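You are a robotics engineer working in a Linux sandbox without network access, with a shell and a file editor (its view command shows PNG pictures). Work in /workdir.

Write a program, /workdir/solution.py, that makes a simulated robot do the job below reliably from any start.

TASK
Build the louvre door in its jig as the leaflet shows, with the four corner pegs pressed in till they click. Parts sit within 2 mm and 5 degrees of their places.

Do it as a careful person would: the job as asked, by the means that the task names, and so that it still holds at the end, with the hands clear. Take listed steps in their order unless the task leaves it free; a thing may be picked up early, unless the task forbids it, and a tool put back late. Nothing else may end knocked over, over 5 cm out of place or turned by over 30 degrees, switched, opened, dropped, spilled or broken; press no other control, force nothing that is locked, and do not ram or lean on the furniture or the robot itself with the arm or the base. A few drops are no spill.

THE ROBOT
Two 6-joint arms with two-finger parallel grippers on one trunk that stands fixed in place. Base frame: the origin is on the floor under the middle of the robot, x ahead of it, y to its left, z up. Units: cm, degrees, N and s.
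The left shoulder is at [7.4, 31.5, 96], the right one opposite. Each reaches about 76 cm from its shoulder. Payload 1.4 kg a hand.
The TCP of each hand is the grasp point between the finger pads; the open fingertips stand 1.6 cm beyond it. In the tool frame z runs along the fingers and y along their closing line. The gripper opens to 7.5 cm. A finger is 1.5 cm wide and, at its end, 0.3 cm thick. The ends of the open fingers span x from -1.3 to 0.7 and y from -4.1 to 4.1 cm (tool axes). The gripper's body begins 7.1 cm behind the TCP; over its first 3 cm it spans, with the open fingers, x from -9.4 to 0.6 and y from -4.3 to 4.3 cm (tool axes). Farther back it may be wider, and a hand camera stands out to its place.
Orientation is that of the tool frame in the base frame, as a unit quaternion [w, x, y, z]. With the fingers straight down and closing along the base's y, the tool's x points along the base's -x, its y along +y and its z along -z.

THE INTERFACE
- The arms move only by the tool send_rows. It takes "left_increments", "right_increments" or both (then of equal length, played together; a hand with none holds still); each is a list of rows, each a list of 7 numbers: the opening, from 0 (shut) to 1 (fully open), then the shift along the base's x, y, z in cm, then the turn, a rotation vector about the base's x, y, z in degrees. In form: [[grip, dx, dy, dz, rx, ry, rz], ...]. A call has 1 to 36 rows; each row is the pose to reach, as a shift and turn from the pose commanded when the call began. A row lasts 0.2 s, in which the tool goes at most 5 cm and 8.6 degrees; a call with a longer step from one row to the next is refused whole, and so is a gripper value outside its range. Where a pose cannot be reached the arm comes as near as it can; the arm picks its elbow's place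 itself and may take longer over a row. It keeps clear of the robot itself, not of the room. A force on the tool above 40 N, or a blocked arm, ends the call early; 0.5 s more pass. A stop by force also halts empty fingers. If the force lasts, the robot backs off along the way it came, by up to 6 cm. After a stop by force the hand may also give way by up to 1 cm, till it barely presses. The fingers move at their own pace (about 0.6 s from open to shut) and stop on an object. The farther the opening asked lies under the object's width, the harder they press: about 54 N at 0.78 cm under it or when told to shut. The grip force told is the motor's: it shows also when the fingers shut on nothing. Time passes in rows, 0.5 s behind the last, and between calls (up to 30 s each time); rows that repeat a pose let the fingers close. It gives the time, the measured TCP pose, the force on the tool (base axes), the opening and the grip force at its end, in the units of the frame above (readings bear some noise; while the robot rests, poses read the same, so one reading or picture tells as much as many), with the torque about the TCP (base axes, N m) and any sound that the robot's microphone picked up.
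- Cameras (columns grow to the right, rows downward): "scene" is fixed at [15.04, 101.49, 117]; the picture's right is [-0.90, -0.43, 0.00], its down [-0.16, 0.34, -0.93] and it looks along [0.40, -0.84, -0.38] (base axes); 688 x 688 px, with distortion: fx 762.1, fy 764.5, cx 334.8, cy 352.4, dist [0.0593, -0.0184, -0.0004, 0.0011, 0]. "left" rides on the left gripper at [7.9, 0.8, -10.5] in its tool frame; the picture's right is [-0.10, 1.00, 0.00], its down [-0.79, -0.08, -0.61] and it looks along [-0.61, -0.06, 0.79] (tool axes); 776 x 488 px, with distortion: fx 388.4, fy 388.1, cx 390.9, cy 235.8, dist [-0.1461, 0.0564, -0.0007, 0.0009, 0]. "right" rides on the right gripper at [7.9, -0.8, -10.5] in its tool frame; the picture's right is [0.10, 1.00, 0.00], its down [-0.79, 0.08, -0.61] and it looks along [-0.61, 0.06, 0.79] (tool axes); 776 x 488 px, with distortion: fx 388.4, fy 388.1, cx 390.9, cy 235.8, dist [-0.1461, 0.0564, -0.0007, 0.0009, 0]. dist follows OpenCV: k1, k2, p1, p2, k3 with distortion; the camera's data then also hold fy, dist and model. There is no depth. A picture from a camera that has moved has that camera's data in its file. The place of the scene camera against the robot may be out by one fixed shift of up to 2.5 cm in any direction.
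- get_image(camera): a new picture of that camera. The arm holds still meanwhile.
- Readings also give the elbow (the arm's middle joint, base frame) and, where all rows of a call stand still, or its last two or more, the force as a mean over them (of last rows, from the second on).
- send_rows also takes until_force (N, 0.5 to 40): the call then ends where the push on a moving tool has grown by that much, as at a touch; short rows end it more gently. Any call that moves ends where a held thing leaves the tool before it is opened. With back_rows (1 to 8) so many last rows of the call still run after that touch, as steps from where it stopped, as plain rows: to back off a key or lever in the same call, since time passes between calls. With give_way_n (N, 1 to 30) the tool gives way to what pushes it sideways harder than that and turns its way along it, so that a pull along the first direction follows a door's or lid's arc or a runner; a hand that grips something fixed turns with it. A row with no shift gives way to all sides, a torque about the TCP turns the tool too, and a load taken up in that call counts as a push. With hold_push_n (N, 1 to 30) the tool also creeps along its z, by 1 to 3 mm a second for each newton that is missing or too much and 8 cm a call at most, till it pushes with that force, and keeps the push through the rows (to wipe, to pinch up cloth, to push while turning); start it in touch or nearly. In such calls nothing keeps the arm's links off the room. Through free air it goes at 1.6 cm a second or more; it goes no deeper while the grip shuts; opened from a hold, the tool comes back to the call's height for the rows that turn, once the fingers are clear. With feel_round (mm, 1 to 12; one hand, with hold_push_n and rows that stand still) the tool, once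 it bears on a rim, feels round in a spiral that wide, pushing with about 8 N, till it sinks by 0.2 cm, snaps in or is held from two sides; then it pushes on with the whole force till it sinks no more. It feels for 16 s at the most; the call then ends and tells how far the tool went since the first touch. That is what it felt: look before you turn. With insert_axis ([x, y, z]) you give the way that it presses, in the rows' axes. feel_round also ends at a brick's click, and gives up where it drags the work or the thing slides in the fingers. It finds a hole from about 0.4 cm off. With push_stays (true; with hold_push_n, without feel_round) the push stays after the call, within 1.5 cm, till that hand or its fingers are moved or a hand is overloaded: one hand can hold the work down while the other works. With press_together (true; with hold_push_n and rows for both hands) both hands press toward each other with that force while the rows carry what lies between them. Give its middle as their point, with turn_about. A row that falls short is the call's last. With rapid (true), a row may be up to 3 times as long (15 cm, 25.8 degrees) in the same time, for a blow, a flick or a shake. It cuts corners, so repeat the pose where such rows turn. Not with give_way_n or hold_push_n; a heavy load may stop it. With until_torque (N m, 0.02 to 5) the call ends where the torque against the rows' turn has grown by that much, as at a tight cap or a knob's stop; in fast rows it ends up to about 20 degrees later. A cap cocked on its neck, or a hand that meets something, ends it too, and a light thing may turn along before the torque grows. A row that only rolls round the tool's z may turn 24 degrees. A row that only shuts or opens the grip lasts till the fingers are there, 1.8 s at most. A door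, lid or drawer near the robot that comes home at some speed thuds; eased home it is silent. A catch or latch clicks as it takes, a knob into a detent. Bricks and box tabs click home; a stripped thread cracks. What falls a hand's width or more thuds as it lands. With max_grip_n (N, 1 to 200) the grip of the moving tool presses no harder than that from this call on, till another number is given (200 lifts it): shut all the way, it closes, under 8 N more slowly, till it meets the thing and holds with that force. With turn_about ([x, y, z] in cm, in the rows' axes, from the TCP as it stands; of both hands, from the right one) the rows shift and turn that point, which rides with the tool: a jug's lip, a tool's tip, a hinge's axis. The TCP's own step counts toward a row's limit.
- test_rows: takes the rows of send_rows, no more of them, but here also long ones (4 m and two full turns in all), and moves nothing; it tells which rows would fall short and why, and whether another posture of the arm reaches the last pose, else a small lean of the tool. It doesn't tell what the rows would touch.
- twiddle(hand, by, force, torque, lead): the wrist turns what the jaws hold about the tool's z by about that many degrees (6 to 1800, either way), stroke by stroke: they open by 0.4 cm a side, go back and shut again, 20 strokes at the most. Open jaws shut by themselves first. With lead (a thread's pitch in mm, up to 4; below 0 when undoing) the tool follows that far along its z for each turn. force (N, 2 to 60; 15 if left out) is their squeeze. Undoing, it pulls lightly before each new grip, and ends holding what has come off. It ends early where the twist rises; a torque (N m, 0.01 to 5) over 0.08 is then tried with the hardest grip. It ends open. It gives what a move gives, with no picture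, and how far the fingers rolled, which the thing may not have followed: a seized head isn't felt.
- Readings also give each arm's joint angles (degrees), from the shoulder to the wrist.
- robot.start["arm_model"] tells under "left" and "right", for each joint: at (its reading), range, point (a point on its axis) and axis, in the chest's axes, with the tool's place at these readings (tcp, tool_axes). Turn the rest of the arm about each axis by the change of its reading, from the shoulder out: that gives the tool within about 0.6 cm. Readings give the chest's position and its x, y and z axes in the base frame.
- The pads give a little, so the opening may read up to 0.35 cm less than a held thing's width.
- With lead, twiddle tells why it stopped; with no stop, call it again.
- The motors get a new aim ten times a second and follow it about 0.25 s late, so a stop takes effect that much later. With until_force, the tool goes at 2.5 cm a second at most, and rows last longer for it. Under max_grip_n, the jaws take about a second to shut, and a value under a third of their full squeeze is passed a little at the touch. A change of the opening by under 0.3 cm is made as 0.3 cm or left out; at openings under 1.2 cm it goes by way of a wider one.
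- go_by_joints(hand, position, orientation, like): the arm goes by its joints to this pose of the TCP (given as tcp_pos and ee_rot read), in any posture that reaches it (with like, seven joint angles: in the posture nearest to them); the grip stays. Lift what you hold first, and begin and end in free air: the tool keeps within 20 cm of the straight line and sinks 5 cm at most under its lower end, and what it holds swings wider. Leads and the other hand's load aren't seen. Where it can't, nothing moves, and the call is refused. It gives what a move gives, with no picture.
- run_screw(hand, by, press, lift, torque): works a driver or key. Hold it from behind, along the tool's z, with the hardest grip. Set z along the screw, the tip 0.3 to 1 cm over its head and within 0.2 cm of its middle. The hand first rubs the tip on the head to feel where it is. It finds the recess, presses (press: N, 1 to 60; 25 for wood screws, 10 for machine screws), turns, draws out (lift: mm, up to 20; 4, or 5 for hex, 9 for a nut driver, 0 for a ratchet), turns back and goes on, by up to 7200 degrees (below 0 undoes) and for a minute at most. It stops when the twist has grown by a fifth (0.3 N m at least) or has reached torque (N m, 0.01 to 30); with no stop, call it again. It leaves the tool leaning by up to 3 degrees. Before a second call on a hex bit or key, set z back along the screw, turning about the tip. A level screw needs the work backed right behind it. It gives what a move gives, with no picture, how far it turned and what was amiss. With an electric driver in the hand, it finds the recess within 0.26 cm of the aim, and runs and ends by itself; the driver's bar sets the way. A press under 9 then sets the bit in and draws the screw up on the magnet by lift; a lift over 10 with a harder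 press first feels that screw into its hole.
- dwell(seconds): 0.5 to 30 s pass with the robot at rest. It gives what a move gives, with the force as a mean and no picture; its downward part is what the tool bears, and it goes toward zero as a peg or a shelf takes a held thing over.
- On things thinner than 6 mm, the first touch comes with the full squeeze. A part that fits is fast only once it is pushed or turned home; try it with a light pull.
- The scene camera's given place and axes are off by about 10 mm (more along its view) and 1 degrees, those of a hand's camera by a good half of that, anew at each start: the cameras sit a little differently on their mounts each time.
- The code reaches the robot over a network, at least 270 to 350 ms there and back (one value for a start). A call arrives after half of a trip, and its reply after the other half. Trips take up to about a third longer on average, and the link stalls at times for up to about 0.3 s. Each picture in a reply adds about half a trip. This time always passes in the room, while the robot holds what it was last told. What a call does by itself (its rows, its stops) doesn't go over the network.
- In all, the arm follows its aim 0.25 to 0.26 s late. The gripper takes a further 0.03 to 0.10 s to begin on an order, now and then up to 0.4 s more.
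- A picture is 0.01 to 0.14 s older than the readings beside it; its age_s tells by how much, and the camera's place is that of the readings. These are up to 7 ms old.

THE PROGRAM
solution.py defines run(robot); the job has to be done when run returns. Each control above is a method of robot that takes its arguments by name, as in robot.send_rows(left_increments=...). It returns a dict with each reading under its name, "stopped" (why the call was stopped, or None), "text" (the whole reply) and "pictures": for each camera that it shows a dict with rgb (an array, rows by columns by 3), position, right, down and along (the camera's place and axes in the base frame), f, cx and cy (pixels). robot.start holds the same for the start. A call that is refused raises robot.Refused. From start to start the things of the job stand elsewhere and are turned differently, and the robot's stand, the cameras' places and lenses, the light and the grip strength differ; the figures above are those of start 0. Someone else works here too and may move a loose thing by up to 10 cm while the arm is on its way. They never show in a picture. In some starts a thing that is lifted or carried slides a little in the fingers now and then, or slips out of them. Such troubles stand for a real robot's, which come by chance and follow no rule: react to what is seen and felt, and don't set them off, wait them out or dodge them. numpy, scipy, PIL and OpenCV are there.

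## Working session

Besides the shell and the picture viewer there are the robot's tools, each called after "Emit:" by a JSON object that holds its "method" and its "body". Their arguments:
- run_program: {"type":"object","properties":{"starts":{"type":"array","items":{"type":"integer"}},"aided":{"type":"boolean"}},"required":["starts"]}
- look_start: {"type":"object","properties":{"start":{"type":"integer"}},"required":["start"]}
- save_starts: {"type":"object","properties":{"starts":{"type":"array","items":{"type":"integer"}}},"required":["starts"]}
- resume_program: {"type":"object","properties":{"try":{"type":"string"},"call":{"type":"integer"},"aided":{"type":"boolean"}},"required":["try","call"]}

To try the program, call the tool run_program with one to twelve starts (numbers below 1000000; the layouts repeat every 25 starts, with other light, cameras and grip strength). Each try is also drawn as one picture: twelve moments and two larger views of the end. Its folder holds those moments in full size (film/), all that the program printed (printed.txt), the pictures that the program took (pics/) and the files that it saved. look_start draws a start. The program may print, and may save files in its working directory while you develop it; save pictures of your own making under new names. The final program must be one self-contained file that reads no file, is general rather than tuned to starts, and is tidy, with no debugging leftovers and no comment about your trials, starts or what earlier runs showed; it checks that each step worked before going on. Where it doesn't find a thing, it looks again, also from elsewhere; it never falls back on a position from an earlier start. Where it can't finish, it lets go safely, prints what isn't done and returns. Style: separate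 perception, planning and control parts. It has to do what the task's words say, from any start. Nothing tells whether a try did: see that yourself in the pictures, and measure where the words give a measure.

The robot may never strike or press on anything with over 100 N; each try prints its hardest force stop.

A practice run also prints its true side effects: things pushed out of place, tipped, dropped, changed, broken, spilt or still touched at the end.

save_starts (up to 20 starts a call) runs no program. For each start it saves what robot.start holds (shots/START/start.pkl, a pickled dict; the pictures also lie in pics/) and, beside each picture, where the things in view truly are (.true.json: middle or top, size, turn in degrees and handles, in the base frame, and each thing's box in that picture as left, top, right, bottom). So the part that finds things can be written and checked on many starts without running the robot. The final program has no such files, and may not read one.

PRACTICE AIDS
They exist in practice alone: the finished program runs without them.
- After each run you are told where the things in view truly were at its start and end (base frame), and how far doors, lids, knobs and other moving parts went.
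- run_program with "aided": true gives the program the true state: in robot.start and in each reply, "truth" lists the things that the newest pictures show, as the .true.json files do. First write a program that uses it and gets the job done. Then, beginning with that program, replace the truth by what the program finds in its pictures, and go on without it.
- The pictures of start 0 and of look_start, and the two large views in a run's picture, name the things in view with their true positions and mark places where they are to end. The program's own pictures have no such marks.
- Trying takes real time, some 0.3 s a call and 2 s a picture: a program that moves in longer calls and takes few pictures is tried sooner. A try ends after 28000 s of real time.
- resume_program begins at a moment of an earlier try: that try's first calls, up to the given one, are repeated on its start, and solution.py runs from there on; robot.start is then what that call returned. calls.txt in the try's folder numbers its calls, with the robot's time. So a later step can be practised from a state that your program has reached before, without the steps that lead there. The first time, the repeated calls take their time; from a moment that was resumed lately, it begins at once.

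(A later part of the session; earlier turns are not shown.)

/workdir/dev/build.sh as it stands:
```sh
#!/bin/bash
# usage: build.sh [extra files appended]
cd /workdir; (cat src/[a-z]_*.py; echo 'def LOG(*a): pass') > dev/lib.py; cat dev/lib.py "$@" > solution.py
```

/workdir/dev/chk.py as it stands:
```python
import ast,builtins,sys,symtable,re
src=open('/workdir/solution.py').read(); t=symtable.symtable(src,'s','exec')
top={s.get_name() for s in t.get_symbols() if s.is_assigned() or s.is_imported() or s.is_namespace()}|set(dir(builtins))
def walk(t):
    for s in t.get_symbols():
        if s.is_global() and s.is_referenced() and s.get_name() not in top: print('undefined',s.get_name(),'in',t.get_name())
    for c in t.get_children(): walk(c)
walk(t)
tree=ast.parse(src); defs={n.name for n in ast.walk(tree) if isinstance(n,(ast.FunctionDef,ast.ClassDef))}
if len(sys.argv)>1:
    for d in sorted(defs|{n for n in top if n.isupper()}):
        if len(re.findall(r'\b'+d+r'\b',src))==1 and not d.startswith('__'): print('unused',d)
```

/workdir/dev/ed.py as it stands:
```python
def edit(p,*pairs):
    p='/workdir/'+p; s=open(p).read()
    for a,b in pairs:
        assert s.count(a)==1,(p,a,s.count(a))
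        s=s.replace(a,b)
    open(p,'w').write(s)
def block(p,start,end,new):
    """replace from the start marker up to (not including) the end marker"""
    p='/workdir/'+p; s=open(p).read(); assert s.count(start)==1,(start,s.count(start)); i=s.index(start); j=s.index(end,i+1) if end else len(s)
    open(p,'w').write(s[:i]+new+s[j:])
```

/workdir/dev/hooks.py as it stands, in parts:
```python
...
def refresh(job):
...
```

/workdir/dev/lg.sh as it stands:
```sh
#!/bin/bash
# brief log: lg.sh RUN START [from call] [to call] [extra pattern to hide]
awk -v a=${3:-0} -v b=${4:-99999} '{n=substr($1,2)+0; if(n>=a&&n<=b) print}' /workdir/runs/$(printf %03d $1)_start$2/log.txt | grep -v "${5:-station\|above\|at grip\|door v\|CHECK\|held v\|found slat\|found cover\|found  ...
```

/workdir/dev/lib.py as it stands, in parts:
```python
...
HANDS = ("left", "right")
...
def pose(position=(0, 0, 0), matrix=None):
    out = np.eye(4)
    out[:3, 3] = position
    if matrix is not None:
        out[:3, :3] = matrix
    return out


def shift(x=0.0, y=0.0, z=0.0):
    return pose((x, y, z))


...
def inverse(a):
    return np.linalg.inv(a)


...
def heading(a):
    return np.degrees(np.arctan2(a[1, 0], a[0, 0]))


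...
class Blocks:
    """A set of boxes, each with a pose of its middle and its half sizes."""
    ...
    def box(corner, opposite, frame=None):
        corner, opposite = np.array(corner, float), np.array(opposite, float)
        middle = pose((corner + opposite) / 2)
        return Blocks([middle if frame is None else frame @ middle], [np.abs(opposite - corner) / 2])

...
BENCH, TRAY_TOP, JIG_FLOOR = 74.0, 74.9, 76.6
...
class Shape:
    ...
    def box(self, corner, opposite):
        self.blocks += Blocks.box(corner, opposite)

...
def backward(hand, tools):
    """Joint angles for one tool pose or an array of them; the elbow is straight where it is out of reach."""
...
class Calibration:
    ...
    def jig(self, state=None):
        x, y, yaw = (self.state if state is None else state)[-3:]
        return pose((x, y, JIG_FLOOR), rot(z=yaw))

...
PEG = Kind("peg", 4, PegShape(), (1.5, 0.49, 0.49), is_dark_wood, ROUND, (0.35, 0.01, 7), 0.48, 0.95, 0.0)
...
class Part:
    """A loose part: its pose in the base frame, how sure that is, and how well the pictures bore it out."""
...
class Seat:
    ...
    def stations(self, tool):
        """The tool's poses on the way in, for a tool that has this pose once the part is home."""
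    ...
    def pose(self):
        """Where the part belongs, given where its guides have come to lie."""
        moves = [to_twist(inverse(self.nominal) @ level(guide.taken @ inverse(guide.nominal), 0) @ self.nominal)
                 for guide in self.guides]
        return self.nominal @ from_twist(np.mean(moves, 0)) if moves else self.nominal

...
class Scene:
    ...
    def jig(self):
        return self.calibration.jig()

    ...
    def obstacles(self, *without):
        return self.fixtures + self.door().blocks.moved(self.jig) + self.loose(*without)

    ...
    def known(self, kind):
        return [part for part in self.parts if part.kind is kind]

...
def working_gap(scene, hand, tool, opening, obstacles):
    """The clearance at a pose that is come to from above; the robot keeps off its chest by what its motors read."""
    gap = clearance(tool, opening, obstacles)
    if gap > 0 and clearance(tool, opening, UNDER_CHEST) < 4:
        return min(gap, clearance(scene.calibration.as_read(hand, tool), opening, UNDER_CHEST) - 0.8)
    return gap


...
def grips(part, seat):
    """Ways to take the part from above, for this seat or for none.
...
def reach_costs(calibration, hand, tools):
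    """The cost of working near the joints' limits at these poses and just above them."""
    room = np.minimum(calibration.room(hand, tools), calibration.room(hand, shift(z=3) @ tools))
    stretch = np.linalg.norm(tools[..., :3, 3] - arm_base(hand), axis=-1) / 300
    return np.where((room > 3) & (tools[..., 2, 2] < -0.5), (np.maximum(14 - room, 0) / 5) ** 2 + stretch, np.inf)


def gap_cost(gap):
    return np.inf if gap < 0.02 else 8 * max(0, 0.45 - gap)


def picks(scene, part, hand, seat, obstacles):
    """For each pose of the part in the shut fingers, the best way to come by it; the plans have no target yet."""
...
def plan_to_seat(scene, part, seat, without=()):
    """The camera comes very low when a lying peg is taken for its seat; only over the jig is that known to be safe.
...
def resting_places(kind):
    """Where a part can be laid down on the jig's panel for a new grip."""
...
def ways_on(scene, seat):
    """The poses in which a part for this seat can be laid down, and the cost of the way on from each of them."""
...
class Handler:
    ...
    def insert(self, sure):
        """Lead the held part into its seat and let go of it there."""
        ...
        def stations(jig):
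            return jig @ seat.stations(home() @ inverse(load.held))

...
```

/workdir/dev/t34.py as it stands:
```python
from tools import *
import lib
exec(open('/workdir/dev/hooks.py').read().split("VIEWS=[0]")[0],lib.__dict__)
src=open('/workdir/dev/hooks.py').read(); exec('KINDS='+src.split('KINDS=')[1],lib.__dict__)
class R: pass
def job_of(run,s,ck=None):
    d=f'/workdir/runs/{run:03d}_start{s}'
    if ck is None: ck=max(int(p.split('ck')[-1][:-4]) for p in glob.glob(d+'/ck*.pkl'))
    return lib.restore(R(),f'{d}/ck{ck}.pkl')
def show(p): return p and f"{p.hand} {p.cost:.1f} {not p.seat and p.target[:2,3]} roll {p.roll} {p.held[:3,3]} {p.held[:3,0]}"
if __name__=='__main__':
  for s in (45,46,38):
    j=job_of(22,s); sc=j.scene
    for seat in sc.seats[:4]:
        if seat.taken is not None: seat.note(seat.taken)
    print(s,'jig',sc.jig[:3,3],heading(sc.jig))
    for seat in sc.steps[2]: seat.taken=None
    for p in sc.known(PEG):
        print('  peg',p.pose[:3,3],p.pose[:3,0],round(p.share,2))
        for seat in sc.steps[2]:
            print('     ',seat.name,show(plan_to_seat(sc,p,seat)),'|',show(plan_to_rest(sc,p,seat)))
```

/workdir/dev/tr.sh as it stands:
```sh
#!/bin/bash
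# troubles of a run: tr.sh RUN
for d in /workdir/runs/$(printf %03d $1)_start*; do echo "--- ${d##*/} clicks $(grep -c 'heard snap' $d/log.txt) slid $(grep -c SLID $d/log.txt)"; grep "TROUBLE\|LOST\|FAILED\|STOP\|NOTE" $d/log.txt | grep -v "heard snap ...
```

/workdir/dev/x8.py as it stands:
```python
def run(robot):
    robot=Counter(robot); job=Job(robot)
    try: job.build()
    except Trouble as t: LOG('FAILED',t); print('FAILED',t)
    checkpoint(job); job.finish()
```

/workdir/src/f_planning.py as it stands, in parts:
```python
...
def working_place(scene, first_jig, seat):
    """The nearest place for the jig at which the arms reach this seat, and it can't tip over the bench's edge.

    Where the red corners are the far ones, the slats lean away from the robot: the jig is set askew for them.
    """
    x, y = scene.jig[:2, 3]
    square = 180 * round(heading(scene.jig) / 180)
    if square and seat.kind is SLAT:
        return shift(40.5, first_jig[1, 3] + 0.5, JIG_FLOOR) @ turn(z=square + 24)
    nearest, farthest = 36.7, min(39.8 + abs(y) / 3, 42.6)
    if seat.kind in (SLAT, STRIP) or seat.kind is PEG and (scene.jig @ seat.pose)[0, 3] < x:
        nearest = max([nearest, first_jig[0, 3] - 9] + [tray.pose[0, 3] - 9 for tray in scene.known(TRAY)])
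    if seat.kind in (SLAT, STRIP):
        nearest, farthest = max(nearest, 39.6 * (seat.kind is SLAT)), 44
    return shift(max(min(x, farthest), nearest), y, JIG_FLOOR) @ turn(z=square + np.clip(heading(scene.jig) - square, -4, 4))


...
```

View /workdir/runs/041_start132/film.png

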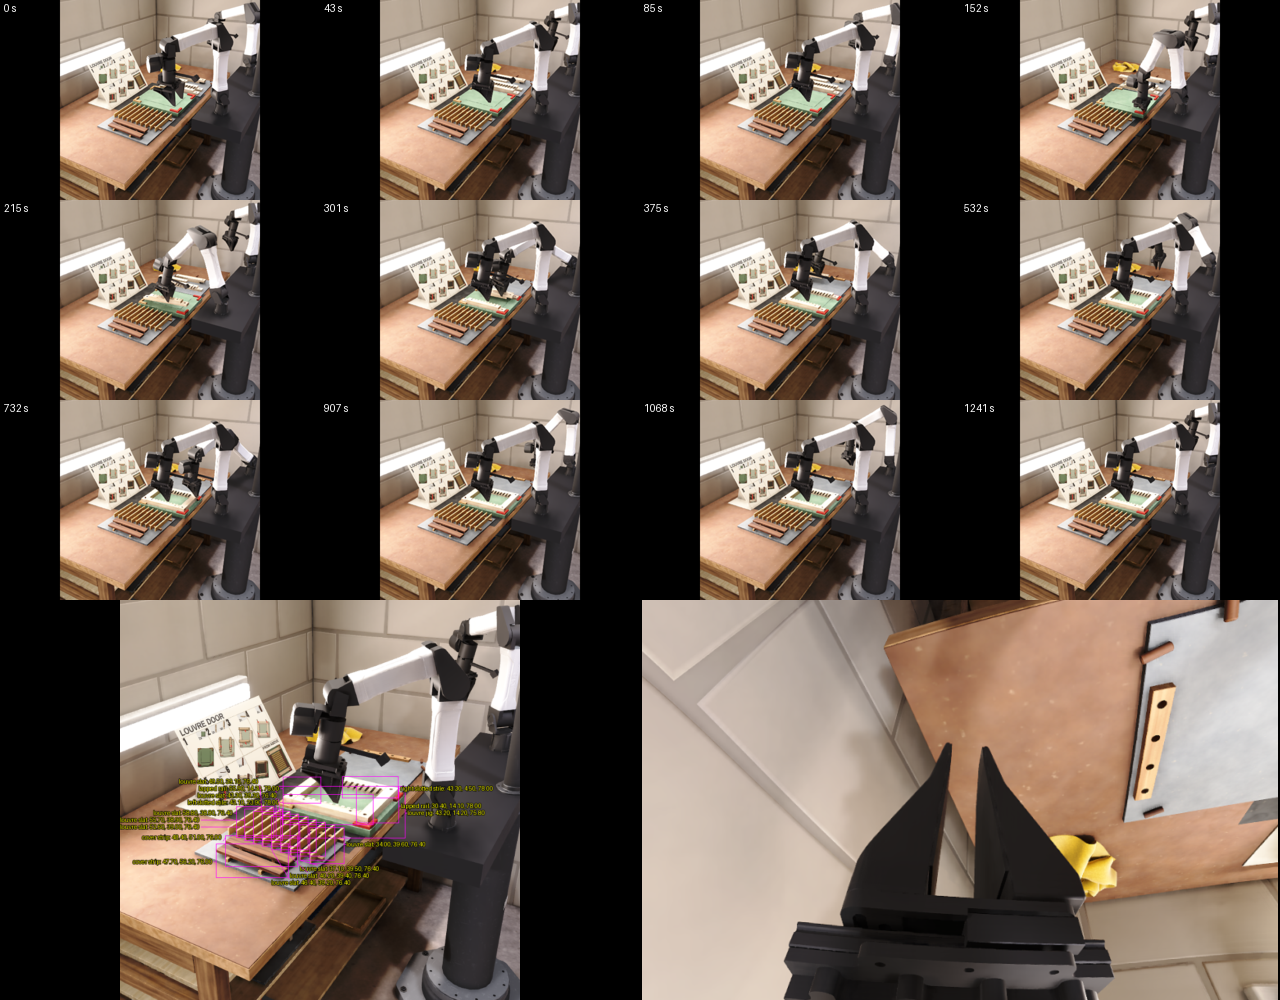

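```bash
cd /workdir && dev/build.sh dev/hooks.py dev/x8.py && cd dev && cat > t70.py <<'EOF'
from t34 import *
import time
j=job_of(41,132,338); lib.refresh(j); sc=j.scene
print(sc.jig[:3,3],heading(sc.jig))
for s in sc.steps[2]: print(s.name,s.taken is not None,s.done)
seat=[s for s in sc.steps[2] if not s.done][0]
for p in sc.known(PEG):
    print(p.pose[:3,3], p.pose[:3,0])
    for hand in HANDS:
        print(hand,[round(pl.cost,1) for pl,h in lib.picks(sc,p,hand,None,sc.obstacles(p))][:10])
t=time.time(); targets,onward=lib.ways_on(sc,seat); print(len(targets), time.time()-t, onward[:5])
for place in lib.resting_places(PEG)[::5]:
    r=lib.Part(PEG,sc.jig@place,None)
    print(place[:2,3], round(heading(place)), show(lib.plan_to_seat(sc,r,seat)))
EOF
python3 t70.py
```

```text
[42.89 15.29 76.6 ] 1.8261114457848553
far left peg True True
far right peg False False
near left peg False False
near right peg False False
[ 61.22 -26.25  75.87] [-0.35  0.94 -0.04]
left []
right [np.float64(5.4), np.float64(7.2), np.float64(7.2), np.float64(4.8), np.float64(6.5), np.float64(6.5), np.float64(4.2), np.float64(6.0), np.float64(6.0), np.float64(3.8)]
[ 34.   -30.49  75.29] [-0.31  0.92 -0.25]
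left [np.float64(14.0), np.float64(13.5), np.float64(7.0), np.float64(7.9), np.float64(10.4), np.float64(6.9), np.float64(8.7), np.float64(8.0), np.float64(12.0), np.float64(13.8)]
right [np.float64(3.8), np.float64(5.2), np.float64(5.5), np.float64(3.4), np.float64(4.8), np.float64(5.1), np.float64(3.0), np.float64(4.5), np.float64(4.8), np.float64(2.9)]
[ 30.61 -24.49  75.1 ] [-0.99  0.08 -0.08]
left [np.float64(9.2), np.float64(12.8), np.float64(10.9), np.float64(6.1), np.float64(6.6), np.float64(7.9), np.float64(8.7), np.float64(9.4)]
right [np.float64(15.2), np.float64(3.9), np.float64(3.2), np.float64(2.8), np.float64(2.5), np.float64(2.3), np.float64(2.4), np.float64(2.6), np.float64(3.3), np.float64(5.7)]
0 2.11362361907959 ()
[-6.  -3.5] 0 None
[-6.  -3.5] 150 None
[-6.  0.] 120 None
[-6.   3.5] 90 None
[-2.  -3.5] 60 None
[-2.  0.] 30 None
[-2.   3.5] 0 None
[-2.   3.5] 150 None
[ 2.  -3.5] 120 None
[2. 0.] 90 None
[2.  3.5] 60 None
[ 6.  -3.5] 30 None
[6. 0.] 0 None
[6. 0.] 150 None
[6.  3.5] 120 None
```

```bash
cd /workdir/dev && cat > t71.py <<'EOF'
from t34 import *
import time
j=job_of(41,132,338); lib.refresh(j); sc=j.scene
seat=sc.steps[2][1]
print((sc.jig@seat.pose)[:3,3])
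r=lib.Part(PEG,sc.jig@lib.resting_places(PEG)[20],None)
obst=sc.obstacles(*sc.known(PEG))
for dx in (0,-1,-2,-3,-4):
  for hand in HANDS:
    holds={}
    for hold,width,costs,tools,rolls in lib.grips(r,seat): holds[tuple(hold.round(2).ravel())]=hold
    out=[]
    for hold in holds.values():
        for t in seat.poses:
            tool=shift(dx)@sc.jig@t@inverse(hold)
            room=sc.calibration.room(hand,tool)
            c=lib.reach_costs(sc.calibration,hand,tool)
            if c<np.inf:
                st=shift(dx)@sc.jig@seat.stations(t@inverse(hold))[:2]
                out.append((float(c),lib.working_gap(sc,hand,shift(-dx)@tool,1.6,obst),lib.reach_costs(sc.calibration,hand,st).max(),sc.calibration.room(hand,st).min(), np.degrees(np.arctan2(tool[1,2],tool[0,2])), backward(hand,st[0])))
    out.sort(key=lambda o:-o[3])
    print(dx,hand,len(out))
    for o in out[:3]: print('   ',np.round(o[:5],2),o[5].round(0))
EOF
python3 t71.py
```

```text
[55.89  6.01 80.2 ]
0 left 24
    [  0.36  -1.3    1.22   9.   -88.15] [ 16.  64.  47.  63.  70. 109.]
    [  0.36  -1.3    1.22   9.   -88.15] [ 16.  64.  47.  63.  70. 109.]
    [  0.3   -0.99   2.97   8.25 -88.15] [ 17.  65.  42.  67.  74. 110.]
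0 right 0
-1 left 24
    [ 0.19  0.29  1.91 10.24 41.85] [  36.   65.   45.   66.  111. -103.]
    [ 0.19  0.29  1.91 10.24 41.85] [  36.   65.   45.   66.  111. -103.]
    [  0.4   -1.3    1.32   8.67 -88.15] [ 16.  60.  54.  59.  70. 109.]
-1 right 0
-2 left 24
    [ 0.18  0.29  0.59 13.14 41.85] [  37.   62.   50.   63.  111. -102.]
    [ 0.18  0.29  0.59 13.14 41.85] [  37.   62.   50.   63.  111. -102.]
    [ 0.18  0.66  1.24 11.62 41.85] [  36.   63.   47.   66.  107. -103.]
-2 right 0
-3 left 26
    [ 0.18  0.29  0.19 15.63 41.85] [  38.   59.   55.   61.  111. -101.]
    [ 0.18  0.29  0.19 15.63 41.85] [  38.   59.   55.   61.  111. -101.]
    [ 0.18  0.66  0.34 14.35 41.85] [  36.   60.   53.   64.  107. -102.]
-3 right 4
    [  2.51   0.55    inf  -5.61 101.85] [ 28.  81.  14.  79.  70. 108.]
    [  3.55   0.68    inf  -5.61 101.85] [ 29.  80.  14.  81.  74. 108.]
    [  2.51   0.55    inf  -5.61 101.85] [ 28.  81.  14.  79.  70. 108.]
-4 left 32
    [ 0.18  0.29  0.18 17.47 41.85] [  38.   57.   60.   60.  111. -100.]
    [ 0.18  0.29  0.18 17.47 41.85] [  38.   57.   60.   60.  111. -100.]
    [  0.18  -0.61   0.18  17.15 -98.15] [17. 58. 58. 61. 69. 99.]
-4 right 10
    [  0.59   0.55    inf  -5.61 101.85] [ 29.  81.  14.  79.  70. 108.]
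    [  3.18  -0.14    inf  -5.61 -28.15] [  48.   81.   14.   80.  110. -105.]
    [  0.93   0.68    inf  -5.61 101.85] [ 30.  80.  14.  81.  74. 109.]
```

```bash
cd /workdir/dev && cat > t72.py <<'EOF'
from t34 import *
import time
j=job_of(41,132,338); lib.refresh(j); sc=j.scene
sc.parts=[]; sc.fixtures=lib.CHEST + Blocks.box((0, -120, 60), (120, 120, BENCH))
cal0=sc.calibration.state.copy(); print(cal0[:6],cal0[16:22])
sc.calibration.state[:-3]=0
for s in sc.steps[2]: s.taken=None
r=lib.Part(PEG,sc.jig@lib.resting_places(PEG)[20],None)
holds=list({tuple(hold.round(2).ravel()):hold for hold,*_ in lib.grips(r,sc.steps[2][0])}.values())
print(len(holds))
def best(seat):
    obst=sc.obstacles(); out=[]
    for hand in HANDS:
        b=np.inf
        for hold in holds:
            for t in seat.poses:
                tool=sc.jig@t@inverse(hold); c=lib.reach_costs(sc.calibration,hand,tool)/2
                if c<b:
                    c=c+lib.reach_costs(sc.calibration,hand,sc.jig@seat.stations(t@inverse(hold))[:2]).max()
                    if c<b: b=min(b,c+lib.gap_cost(lib.working_gap(sc,hand,tool,1.6,obst)))
        out.append(b)
    return min(out)
for y in (-1,4,9,14,15.5):
    for x in (36,38,40,41,42,43,44):
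        row=[]
        for h in (-3,3):
            sc.calibration.state[-3:]=x,y,h
            row+=[best(s) for s in sc.steps[2]]
        print(y,x,np.round(row,1))
EOF
time python3 t72.py
```

```text
[-1.51  0.15  0.34  2.48 -0.55  0.07] [ 1.73 -0.49  1.21 -4.19  0.25  4.26]
6
-1 36 [0.3 0.2 0.2 0.1 0.2 0.2 0.2 0.1]
-1 38 [0.3 0.2 0.2 0.2 0.3 0.3 0.2 0.2]
-1 40 [0.3 0.3 0.2 0.2 0.3 0.3 0.2 0.2]
-1 41 [0.3 0.3 0.2 0.2 0.3 0.3 0.2 0.2]
-1 42 [1.1 0.3 0.2 0.2 0.3 0.7 0.2 0.2]
-1 43 [2.9 0.3 0.2 0.2 0.4 1.9 0.2 0.2]
-1 44 [3.5 0.4 0.2 0.2 0.5 1.8 0.2 0.2]
4 36 [0.2 0.3 0.1 0.2 0.2 0.3 0.1 0.2]
4 38 [0.3 0.3 0.1 0.2 0.2 0.3 0.1 0.2]
4 40 [0.3 0.3 0.2 0.2 0.3 0.4 0.2 0.2]
4 41 [0.3 0.4 0.2 0.2 0.3 0.7 0.2 0.2]
4 42 [0.3 1.6 0.2 0.2 0.3 2.7 0.2 0.2]
4 43 [0.4 2.  0.2 0.2 0.3 5.3 0.2 0.2]
4 44 [0.5 1.8 0.2 0.2 0.3 inf 0.2 0.2]
9 36 [0.2 0.3 0.1 0.2 0.2 0.3 0.1 0.2]
9 38 [0.2 0.5 0.1 0.2 0.2 2.2 0.1 0.2]
9 40 [0.3 0.7 0.1 0.2 0.2 3.  0.1 0.2]
9 41 [0.3 2.6 0.1 0.2 0.3 inf 0.1 0.2]
9 42 [0.3 inf 0.1 0.2 0.3 inf 0.1 0.2]
9 43 [0.3 inf 0.2 0.2 0.3 inf 0.1 0.2]
9 44 [0.3 inf 0.2 0.2 0.3 inf 0.2 0.2]
14 36 [0.2 0.3 0.1 0.2 0.2 0.3 0.1 0.2]
14 38 [0.2 0.3 0.1 0.2 0.2 0.3 0.1 0.2]
14 40 [0.2 0.4 0.1 0.2 0.2 1.9 0.1 0.2]
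14 41 [0.3 1.3 0.1 0.2 0.2 3.5 0.1 0.2]
14 42 [0.3 3.  0.1 0.2 0.3 4.2 0.1 0.2]
14 43 [0.3 5.9 0.1 0.2 0.3 6.7 0.1 0.2]
14 44 [0.3 inf 0.1 0.2 0.3 inf 0.1 0.2]
15.5 36 [0.2 0.3 0.1 0.2 0.2 0.3 0.1 0.2]
15.5 38 [0.2 0.3 0.1 0.2 0.2 0.3 0.1 0.2]
15.5 40 [0.2 0.4 0.1 0.2 0.2 0.5 0.1 0.2]
15.5 41 [0.3 0.6 0.1 0.2 0.2 1.6 0.1 0.2]
15.5 42 [0.3 1.  0.1 0.2 0.3 3.7 0.1 0.2]
15.5 43 [0.3 2.6 0.1 0.2 0.3 8.3 0.1 0.2]
15.5 44 [0.3 4.9 0.1 0.2 0.3 inf 0.1 0.2]
real	0m58.143s
user	0m58.208s
sys	0m0.024s
```

```bash
cd /workdir && python3 - <<'EOF'
import sys; sys.path.insert(0,'dev')
from ed import *
edit('src/f_planning.py',("nearest, farthest = 36.7, min(39.8 + abs(y) / 3, 42.6)","nearest, farthest = 36.7, min(39.8 + abs(y) / 3, 38 + 0.38 * abs(abs(y) - 9.7))"))
EOF
dev/lg.sh 41 138 0 9999 "zzzz" | grep "jig\|TROUBLE\|LOST" | grep -v "find jig" | head -40; ls runs/041_start138/film
```

```text
[53] jig [51.57 3.79] -0.5 miss 10.5
[82] jig [41.17 1.72] -4.8 miss 3.5
[104] jig [41.12 3.37] -1.0 miss 0.6
[164] LOST a right stile was lost [ 45.83 -10.07 85.76]
[317] LOST a peg was lost [37.29 0.25 83.78]
[400] TROUBLE the jig had to be found anew
[552] LOST a peg was lost [ 27.67 -11.28 76.44]
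[579] LOST a peg was lost [ 61.5 -47.32 74.94]
[917] LOST a slat was lost [65.81 31.94 76.21]
[999] TROUBLE the left cover strip does not go in
00_0s.png
01_49s.png
02_133s.png
03_193s.png
04_312s.png
05_429s.png
06_686s.png
07_944s.png
08_1166s.png
09_1365s.png
10_1682s.png
11_1894s.png
```

View /workdir/runs/041_start138/film.png

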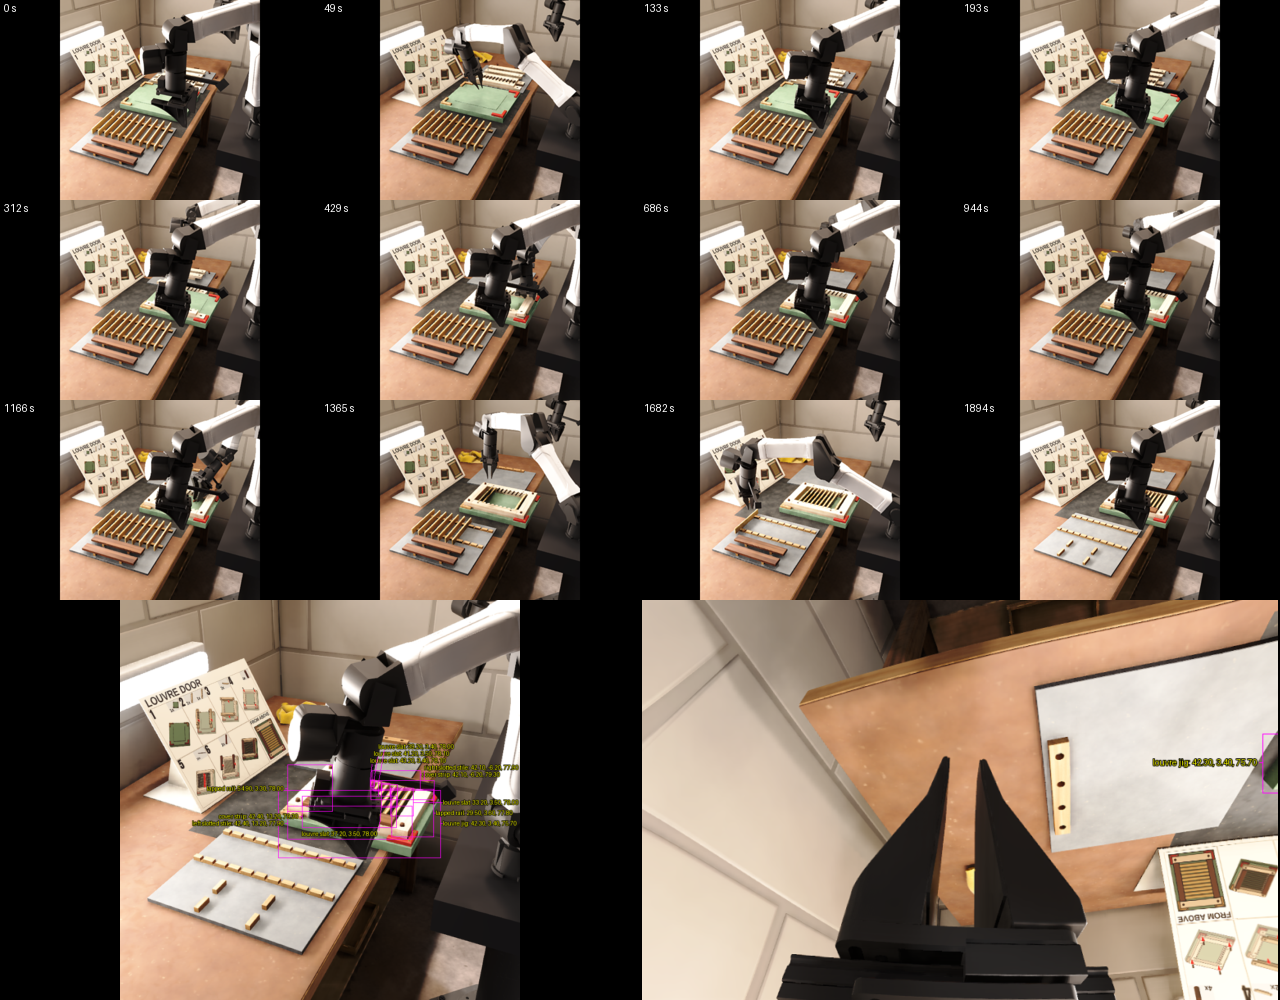

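```bash
cd /workdir && dev/build.sh dev/hooks.py dev/x8.py && python3 dev/chk.py 2>&1 | tail -3
```

```text
(no output)
```

Emit:
{"method": "run_program", "body": {"starts": [157,153,158,139,140], "aided": true}}

```text
start 157: the program ran to its end; ended at 2220 s after 924 calls; force stops 0; side effects: none; picture: runs/042_start157/film.png
truly, at the start (base frame, cm): louvre jig middle [47.5, 14.0, 75.8], turned -90.0 degrees; left slotted stile middle [46.6, -5.2, 76.3], turned -89.0 degrees; lapped rail middle [57.9, -17.6, 76.3], turned -1.0 degrees; cover strip middle [47.7, 56.2, 76.0], turned 86.0 degrees; right slotted stile middle [46.7, -11.6, 76.3], turned -89.0 degrees; lapped rail middle [46.8, -24.6, 76.3], turned 1.0 degrees; cover strip middle [48.4, 51.0, 76.0], turned -92.0 degrees; louvre slat middle [34.0, 39.6, 76.4], turned -92.0 degrees; louvre slat middle [37.1, 39.5, 76.4], turned -92.0 degrees; louvre slat middle [40.2, 39.4, 76.4], turned -92.0 degrees; louvre slat middle [43.3, 39.3, 76.4], turned -92.0 degrees; louvre slat middle [46.4, 39.2, 76.4], turned -92.0 degrees; louvre slat middle [49.5, 39.1, 76.4], turned -92.0 degrees; louvre slat middle [52.6, 39.0, 76.4], turned -92.0 degrees; louvre slat middle [55.7, 38.9, 76.4], turned -92.0 degrees; louvre slat middle [58.8, 38.8, 76.4], turned -92.0 degrees
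truly, at the end (base frame, cm): louvre jig middle [40.8, 15.2, 75.8], turned -88.0 degrees; left slotted stile middle [40.5, 24.9, 78.0], turned -88.0 degrees; lapped rail middle [28.0, 14.9, 78.0], turned 92.0 degrees; cover strip middle [47.7, 56.2, 76.0], turned 86.0 degrees; right slotted stile middle [41.0, 5.5, 78.0], turned -88.0 degrees; lapped rail middle [53.4, 15.6, 78.0], turned -89.0 degrees; cover strip middle [48.4, 51.0, 76.0], turned -92.0 degrees; louvre slat middle [34.0, 39.6, 76.4], turned -92.0 degrees; louvre slat middle [37.1, 39.5, 76.4], turned -92.0 degrees; louvre slat middle [40.2, 39.4, 76.4], turned -92.0 degrees; louvre slat middle [43.3, 39.3, 76.4], turned -92.0 degrees; louvre slat middle [46.4, 39.2, 76.4], turned -92.0 degrees; louvre slat middle [49.5, 39.1, 76.4], turned -92.0 degrees; louvre slat middle [52.6, 39.0, 76.4], turned -92.0 degrees; louvre slat middle [55.7, 38.9, 76.4], turned -92.0 degrees; louvre slat middle [58.8, 38.8, 76.4], turned -92.0 degrees
FAILED the near right peg is not in

start 153: the program ran to its end; ended at 1612 s after 861 calls; force stops 0; side effects: none; picture: runs/042_start153/film.png
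truly, at the start (base frame, cm): louvre jig middle [47.5, 14.0, 75.8], turned -90.0 degrees; left slotted stile middle [47.5, -5.5, 76.3], turned -90.0 degrees; lapped rail middle [47.5, -18.5, 76.3], turned 0.0 degrees; cover strip middle [45.6, 60.1, 76.0], turned -87.0 degrees; right slotted stile middle [47.5, -11.9, 76.3], turned -90.0 degrees; lapped rail middle [47.5, -24.9, 76.3], turned 0.0 degrees; cover strip middle [45.8, 54.3, 76.0], turned -87.0 degrees; louvre slat middle [32.5, 41.8, 76.4], turned -87.0 degrees; louvre slat middle [35.6, 41.9, 76.4], turned -87.0 degrees; louvre slat middle [38.7, 42.1, 76.4], turned -87.0 degrees; louvre slat middle [41.8, 42.2, 76.4], turned -87.0 degrees; louvre slat middle [44.8, 42.4, 76.4], turned -87.0 degrees; louvre slat middle [47.9, 42.5, 76.4], turned -87.0 degrees; louvre slat middle [51.0, 42.7, 76.4], turned -87.0 degrees; louvre slat middle [54.1, 42.8, 76.4], turned -87.0 degrees; louvre slat middle [57.2, 42.9, 76.4], turned -87.0 degrees
truly, at the end (base frame, cm): louvre jig middle [39.5, 13.7, 75.8], turned -90.0 degrees; left slotted stile middle [39.6, 23.4, 78.0], turned -90.0 degrees; lapped rail middle [26.8, 13.8, 78.0], turned 90.0 degrees; cover strip middle [39.5, 4.0, 79.4], turned -90.0 degrees; right slotted stile middle [39.4, 4.0, 78.0], turned -90.0 degrees; lapped rail middle [52.2, 13.6, 78.0], turned -90.0 degrees; cover strip middle [39.6, 23.4, 79.4], turned -90.0 degrees; louvre slat middle [30.5, 13.8, 78.2], turned 90.0 degrees; louvre slat middle [48.5, 13.6, 78.2], turned 90.0 degrees; louvre slat middle [46.5, 13.6, 78.2], turned 90.0 degrees; louvre slat middle [44.5, 13.6, 78.2], turned 90.0 degrees; louvre slat middle [42.5, 13.7, 78.2], turned 90.0 degrees; louvre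 slat middle [40.5, 13.7, 78.2], turned 90.0 degrees; louvre slat middle [38.5, 13.6, 78.2], turned 90.0 degrees; louvre slat middle [36.5, 13.7, 78.2], turned -90.0 degrees; louvre slat middle [34.5, 13.8, 78.2], turned -90.0 degrees

start 158: the program ran to its end; ended at 2325 s after 1093 calls; force stops 0; side effects: none; picture: runs/042_start158/film.png
truly, at the start (base frame, cm): louvre jig middle [32.5, 14.0, 75.8], turned -90.0 degrees; left slotted stile middle [32.2, -4.8, 76.3], turned -90.0 degrees; lapped rail middle [32.3, -17.8, 76.3], turned 0.0 degrees; cover strip middle [21.7, 61.1, 74.9], turned -81.0 degrees; right slotted stile middle [32.2, -11.2, 76.3], turned -90.0 degrees; lapped rail middle [32.3, -24.2, 76.3], turned 0.0 degrees; cover strip middle [31.1, 53.0, 76.0], turned -82.0 degrees; louvre slat middle [18.8, 39.3, 76.4], turned -82.0 degrees; louvre slat middle [21.9, 39.8, 76.4], turned -82.0 degrees; louvre slat middle [25.0, 40.2, 76.4], turned -82.0 degrees; louvre slat middle [28.1, 40.6, 76.4], turned -82.0 degrees; louvre slat middle [31.1, 41.0, 76.4], turned -82.0 degrees; louvre slat middle [34.2, 41.4, 76.4], turned -82.0 degrees; louvre slat middle [37.3, 41.8, 76.4], turned -82.0 degrees; louvre slat middle [40.3, 42.2, 76.4], turned -82.0 degrees; louvre slat middle [43.4, 42.6, 76.4], turned -82.0 degrees
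truly, at the end (base frame, cm): louvre jig middle [40.4, 13.6, 75.8], turned -91.0 degrees; left slotted stile middle [40.5, 23.3, 78.0], turned -91.0 degrees; lapped rail middle [27.7, 13.7, 78.0], turned 89.0 degrees; cover strip middle [21.6, 61.2, 74.9], turned -82.0 degrees; right slotted stile middle [40.3, 3.9, 78.0], turned -91.0 degrees; lapped rail middle [53.1, 13.4, 78.0], turned -91.0 degrees; cover strip middle [32.7, 49.9, 76.0], turned -80.0 degrees; louvre slat middle [31.7, 34.0, 76.0], turned 133.0 degrees; louvre slat middle [31.7, 28.7, 75.2], turned 178.0 degrees; louvre slat middle [31.4, 13.7, 78.2], turned 89.0 degrees; louvre slat middle [49.4, 13.5, 78.2], turned 89.0 degrees; louvre slat middle [47.4, 13.5, 78.2], turned 89.0 degrees; louvre slat middle [45.4, 13.5, 78.2], turned 89.0 degrees; louvre slat middle [43.4, 13.5, 78.2], turned 89.0 degrees; louvre slat middle [41.4, 13.6, 78.2], turned 89.0 degrees; louvre slat middle [39.4, 13.6, 78.2], turned 89.0 degrees
FAILED the slat 8 is not in

start 139: the program ran to its end; ended at 2323 s after 1383 calls; force stops 0; side effects: none; picture: runs/042_start139/film.png
truly, at the start (base frame, cm): louvre jig middle [42.5, -1.0, 75.8], turned -90.0 degrees; left slotted stile middle [43.4, -21.2, 76.3], turned -95.0 degrees; lapped rail middle [39.5, -35.2, 76.3], turned -6.0 degrees; cover strip middle [40.7, 45.2, 76.0], turned -92.0 degrees; right slotted stile middle [42.9, -27.6, 76.3], turned -95.0 degrees; lapped rail middle [41.8, -40.6, 76.3], turned -5.0 degrees; cover strip middle [40.6, 39.4, 76.0], turned -92.0 degrees; louvre slat middle [26.3, 27.9, 76.4], turned -92.0 degrees; louvre slat middle [29.4, 27.8, 76.4], turned -92.0 degrees; louvre slat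 middle [32.5, 27.7, 76.4], turned -92.0 degrees; louvre slat middle [35.6, 27.6, 76.4], turned -92.0 degrees; louvre slat middle [38.7, 27.5, 76.4], turned -92.0 degrees; louvre slat middle [41.8, 27.4, 76.4], turned -92.0 degrees; louvre slat middle [44.9, 27.3, 76.4], turned -92.0 degrees; louvre slat middle [48.0, 27.3, 76.4], turned -92.0 degrees; louvre slat middle [51.1, 27.2, 76.4], turned -92.0 degrees
truly, at the end (base frame, cm): louvre jig middle [40.9, -0.9, 75.8], turned -89.0 degrees; left slotted stile middle [40.8, 8.8, 78.0], turned -89.0 degrees; lapped rail middle [53.6, -0.7, 78.0], turned 91.0 degrees; cover strip middle [40.7, 8.8, 79.4], turned -89.0 degrees; right slotted stile middle [41.1, -10.6, 78.0], turned -89.0 degrees; lapped rail middle [28.3, -1.1, 78.0], turned 91.0 degrees; cover strip middle [41.1, -10.6, 79.4], turned -89.0 degrees; louvre slat middle [31.9, -1.1, 78.2], turned -89.0 degrees; louvre slat middle [49.9, -0.8, 78.2], turned -89.0 degrees; louvre slat middle [47.9, -0.8, 78.2], turned -89.0 degrees; louvre slat middle [45.9, -0.9, 78.2], turned -89.0 degrees; louvre slat middle [43.9, -0.9, 78.2], turned -89.0 degrees; louvre slat middle [41.9, -0.9, 78.2], turned -89.0 degrees; louvre slat middle [39.9, -1.0, 78.2], turned -89.0 degrees; louvre slat middle [37.9, -1.0, 78.2], turned -89.0 degrees; louvre slat middle [35.9, -1.0, 78.2], turned -89.0 degrees

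start 140: the program ran to its end; ended at 1622 s after 947 calls; force stops 1, the hardest at 45 N; side effects: none; picture: runs/042_start140/film.png
truly, at the start (base frame, cm): louvre jig middle [47.5, -1.0, 75.8], turned -90.0 degrees; left slotted stile middle [48.3, -22.4, 76.3], turned -92.0 degrees; lapped rail middle [44.3, -34.6, 76.3], turned 175.0 degrees; cover strip middle [48.6, 44.5, 76.0], turned -93.0 degrees; right slotted stile middle [48.1, -28.8, 76.3], turned -92.0 degrees; lapped rail middle [47.8, -41.8, 76.3], turned -2.0 degrees; cover strip middle [48.3, 38.7, 76.0], turned -93.0 degrees; louvre slat middle [33.8, 27.5, 76.4], turned -93.0 degrees; louvre slat middle [36.9, 27.3, 76.4], turned -93.0 degrees; louvre slat middle [40.0, 27.2, 76.4], turned -93.0 degrees; louvre slat middle [43.1, 27.0, 76.4], turned -93.0 degrees; louvre slat middle [46.2, 26.9, 76.4], turned -93.0 degrees; louvre slat middle [49.3, 26.8, 76.4], turned -93.0 degrees; louvre slat middle [52.4, 26.6, 76.4], turned -93.0 degrees; louvre slat middle [55.5, 26.5, 76.4], turned -93.0 degrees; louvre slat middle [58.6, 26.3, 76.4], turned -93.0 degrees
truly, at the end (base frame, cm): louvre jig middle [39.9, -0.6, 75.8], turned -90.0 degrees; left slotted stile middle [39.8, 9.1, 78.0], turned -90.0 degrees; lapped rail middle [52.6, -0.5, 78.0], turned -90.0 degrees; cover strip middle [39.8, 9.1, 79.4], turned -90.0 degrees; right slotted stile middle [40.0, -10.3, 78.0], turned -90.0 degrees; lapped rail middle [27.2, -0.7, 78.0], turned 90.0 degrees; cover strip middle [40.0, -10.3, 79.4], turned -90.0 degrees; louvre slat middle [30.9, -0.7, 78.2], turned -90.0 degrees; louvre slat middle [48.9, -0.6, 78.2], turned -90.0 degrees; louvre slat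 middle [46.9, -0.6, 78.2], turned -90.0 degrees; louvre slat middle [44.9, -0.6, 78.2], turned -90.0 degrees; louvre slat middle [42.9, -0.6, 78.2], turned -90.0 degrees; louvre slat middle [40.9, -0.6, 78.2], turned -90.0 degrees; louvre slat middle [38.9, -0.7, 78.2], turned -90.0 degrees; louvre slat middle [36.9, -0.7, 78.2], turned -90.0 degrees; louvre slat middle [34.9, -0.7, 78.2], turned -90.0 degrees
```

```bash
cd /workdir && dev/tr.sh 42 30
```

```text
--- 042_start139 clicks 4 slid 8
[462] TROUBLE there is no peg in reach
[636] TROUBLE the slat 2 does not go in
[665] TROUBLE the slat 2 does not go in
[697] TROUBLE the slat 2 does not go in
[728] TROUBLE the slat 2 does not go in
[759] TROUBLE the slat 2 does not go in
[814] TROUBLE the slat 3 does not go in
[843] TROUBLE the slat 3 does not go in
[873] TROUBLE the slat 3 does not go in
[904] TROUBLE the slat 3 does not go in
[962] TROUBLE the slat 4 does not go in
[992] TROUBLE the slat 4 does not go in
[1021] TROUBLE the slat 4 does not go in
[1051] TROUBLE the slat 4 does not go in
[1185] TROUBLE the slat 8 does not go in
[1218] TROUBLE the slat 8 does not go in
[1319] TROUBLE the left cover strip does not go in
[1326] STOP 1326 stopped in row 4 (left hand): the held thing left the tool; the commanded pose is now the mea
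[1327] LOST a cover strip was lost [43.93 28.38 85.64]
--- 042_start140 clicks 4 slid 3
[383] STOP 383 stopped in row 2 (right hand): the force on the tool passed its limit at 45 N (the readings are
[495] LOST a peg was lost [ 64.71 -32.06 75.61]
[688] TROUBLE the slat 4 does not go in
[835] TROUBLE the jig had to be found anew
[868] LOST a cover strip was lost [40.8 40.11 77.05]
[887] TROUBLE the jig had to be found anew
--- 042_start153 clicks 4 slid 1
[136] TROUBLE the jig had to be found anew
--- 042_start157 clicks 3 slid 0
[69] NOTE 69 left hand out of reach, approached as far as the arm can row 1 (row 1: the arm would meet the rob
[75] STOP 75 stopped in row 12 (left hand): the arm was blocked (arm near the robot's body); the commanded pos
[76] TROUBLE the arm was stopped on its way
[375] TROUBLE the jig had to be found anew
[417] LOST a peg was lost [ 30.31 -24.61 75.16]
[481] LOST a peg was lost [ 33.82 -30.51 75.25]
[494] LOST a peg was lost [ 30.51 -23.87 74.78]
[520] LOST a peg was lost [26.04 -2.15 74.86]
[536] LOST a peg was lost [24.21 -4.96 75.12]
[552] LOST a peg was lost [23.9 -6.94 76.03]
[568] LOST a peg was lost [ 26.08 -12.84 74.48]
[583] LOST a peg was lost [ 25.57 -23.29 74.76]
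[596] LOST a peg was lost [ 26.36 -22.77 74.66]
[609] LOST a peg was lost [ 26.46 -23.18 74.44]
[623] LOST a peg was lost [ 38.51 -29.59 75.57]
[636] LOST a peg was lost [51.7 3.7 76.87]
[699] LOST a peg was lost [ 55.3 -26.34 75.67]
[714] LOST a peg was lost [54.65 2.4 77.49]
[770] LOST a peg was lost [52.97 4.36 77.82]
[785] LOST a peg was lost [53.04 4.3 77.68]
[801] LOST a peg was lost [52.92 4.22 77.66]
[815] LOST a peg was lost [54.39 4.49 78.08]
[829] LOST a peg was lost [54.8 4.56 78.07]
[881] TROUBLE there is no peg in reach
[923] TROUBLE there is no peg in reach
[923] FAILED the near right peg is not in
--- 042_start158 clicks 4 slid 2
[559] STOP 559 stopped in row 4 (left hand): the held thing left the tool; the commanded pose is now the measu
[559] LOST a slat was lost [25.47 40.07 80.95]
[768] LOST a slat was lost [46.78 43.02 76.53]
[811] STOP 811 stopped in row 6 (left hand): the held thing left the tool; the commanded pose is now the measu
[812] LOST a slat was lost [27.42 37.38 86.62]
[826] LOST a slat was lost [42.16 27.43 78.26]
[840] LOST a slat was lost [44.19 26.39 77.76]
[854] LOST a slat was lost [44.39 17.23 80.84]
[867] LOST a slat was lost [42.99 13.64 80.65]
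[881] LOST a slat was lost [42.72 15.37 80.5 ]
[898] STOP 898 stopped in row 7 (left hand): the held thing left the tool; the commanded pose is now the measu
[899] LOST a slat was lost [35.16 21.35 87.83]
[912] LOST a slat was lost [47.06 13.26 80.91]
[926] LOST a slat was lost [38.9 13.97 80.63]
[941] LOST a slat was lost [38.72 13.2 80.49]
[955] LOST a slat was lost [45.29 15.86 80.03]
[971] LOST a slat was lost [48.71 27.43 76.31]
[984] LOST a slat was lost [44.67 0.53 77.88]
[999] LOST a slat was lost [46.83 13.45 80.54]
[1013] LOST a slat was lost [47.08 13.66 80.64]
[1021] TROUBLE what looked like a slat is none
[1045] LOST a slat was lost [47.25 13.55 80.34]
[1058] LOST a slat was lost [46.96 10.94 80.53]
[1067] TROUBLE what looked like a slat is none
[1086] LOST a slat was lost [48.75 27.01 76.31]
[1092] FAILED the slat 8 is not in
```

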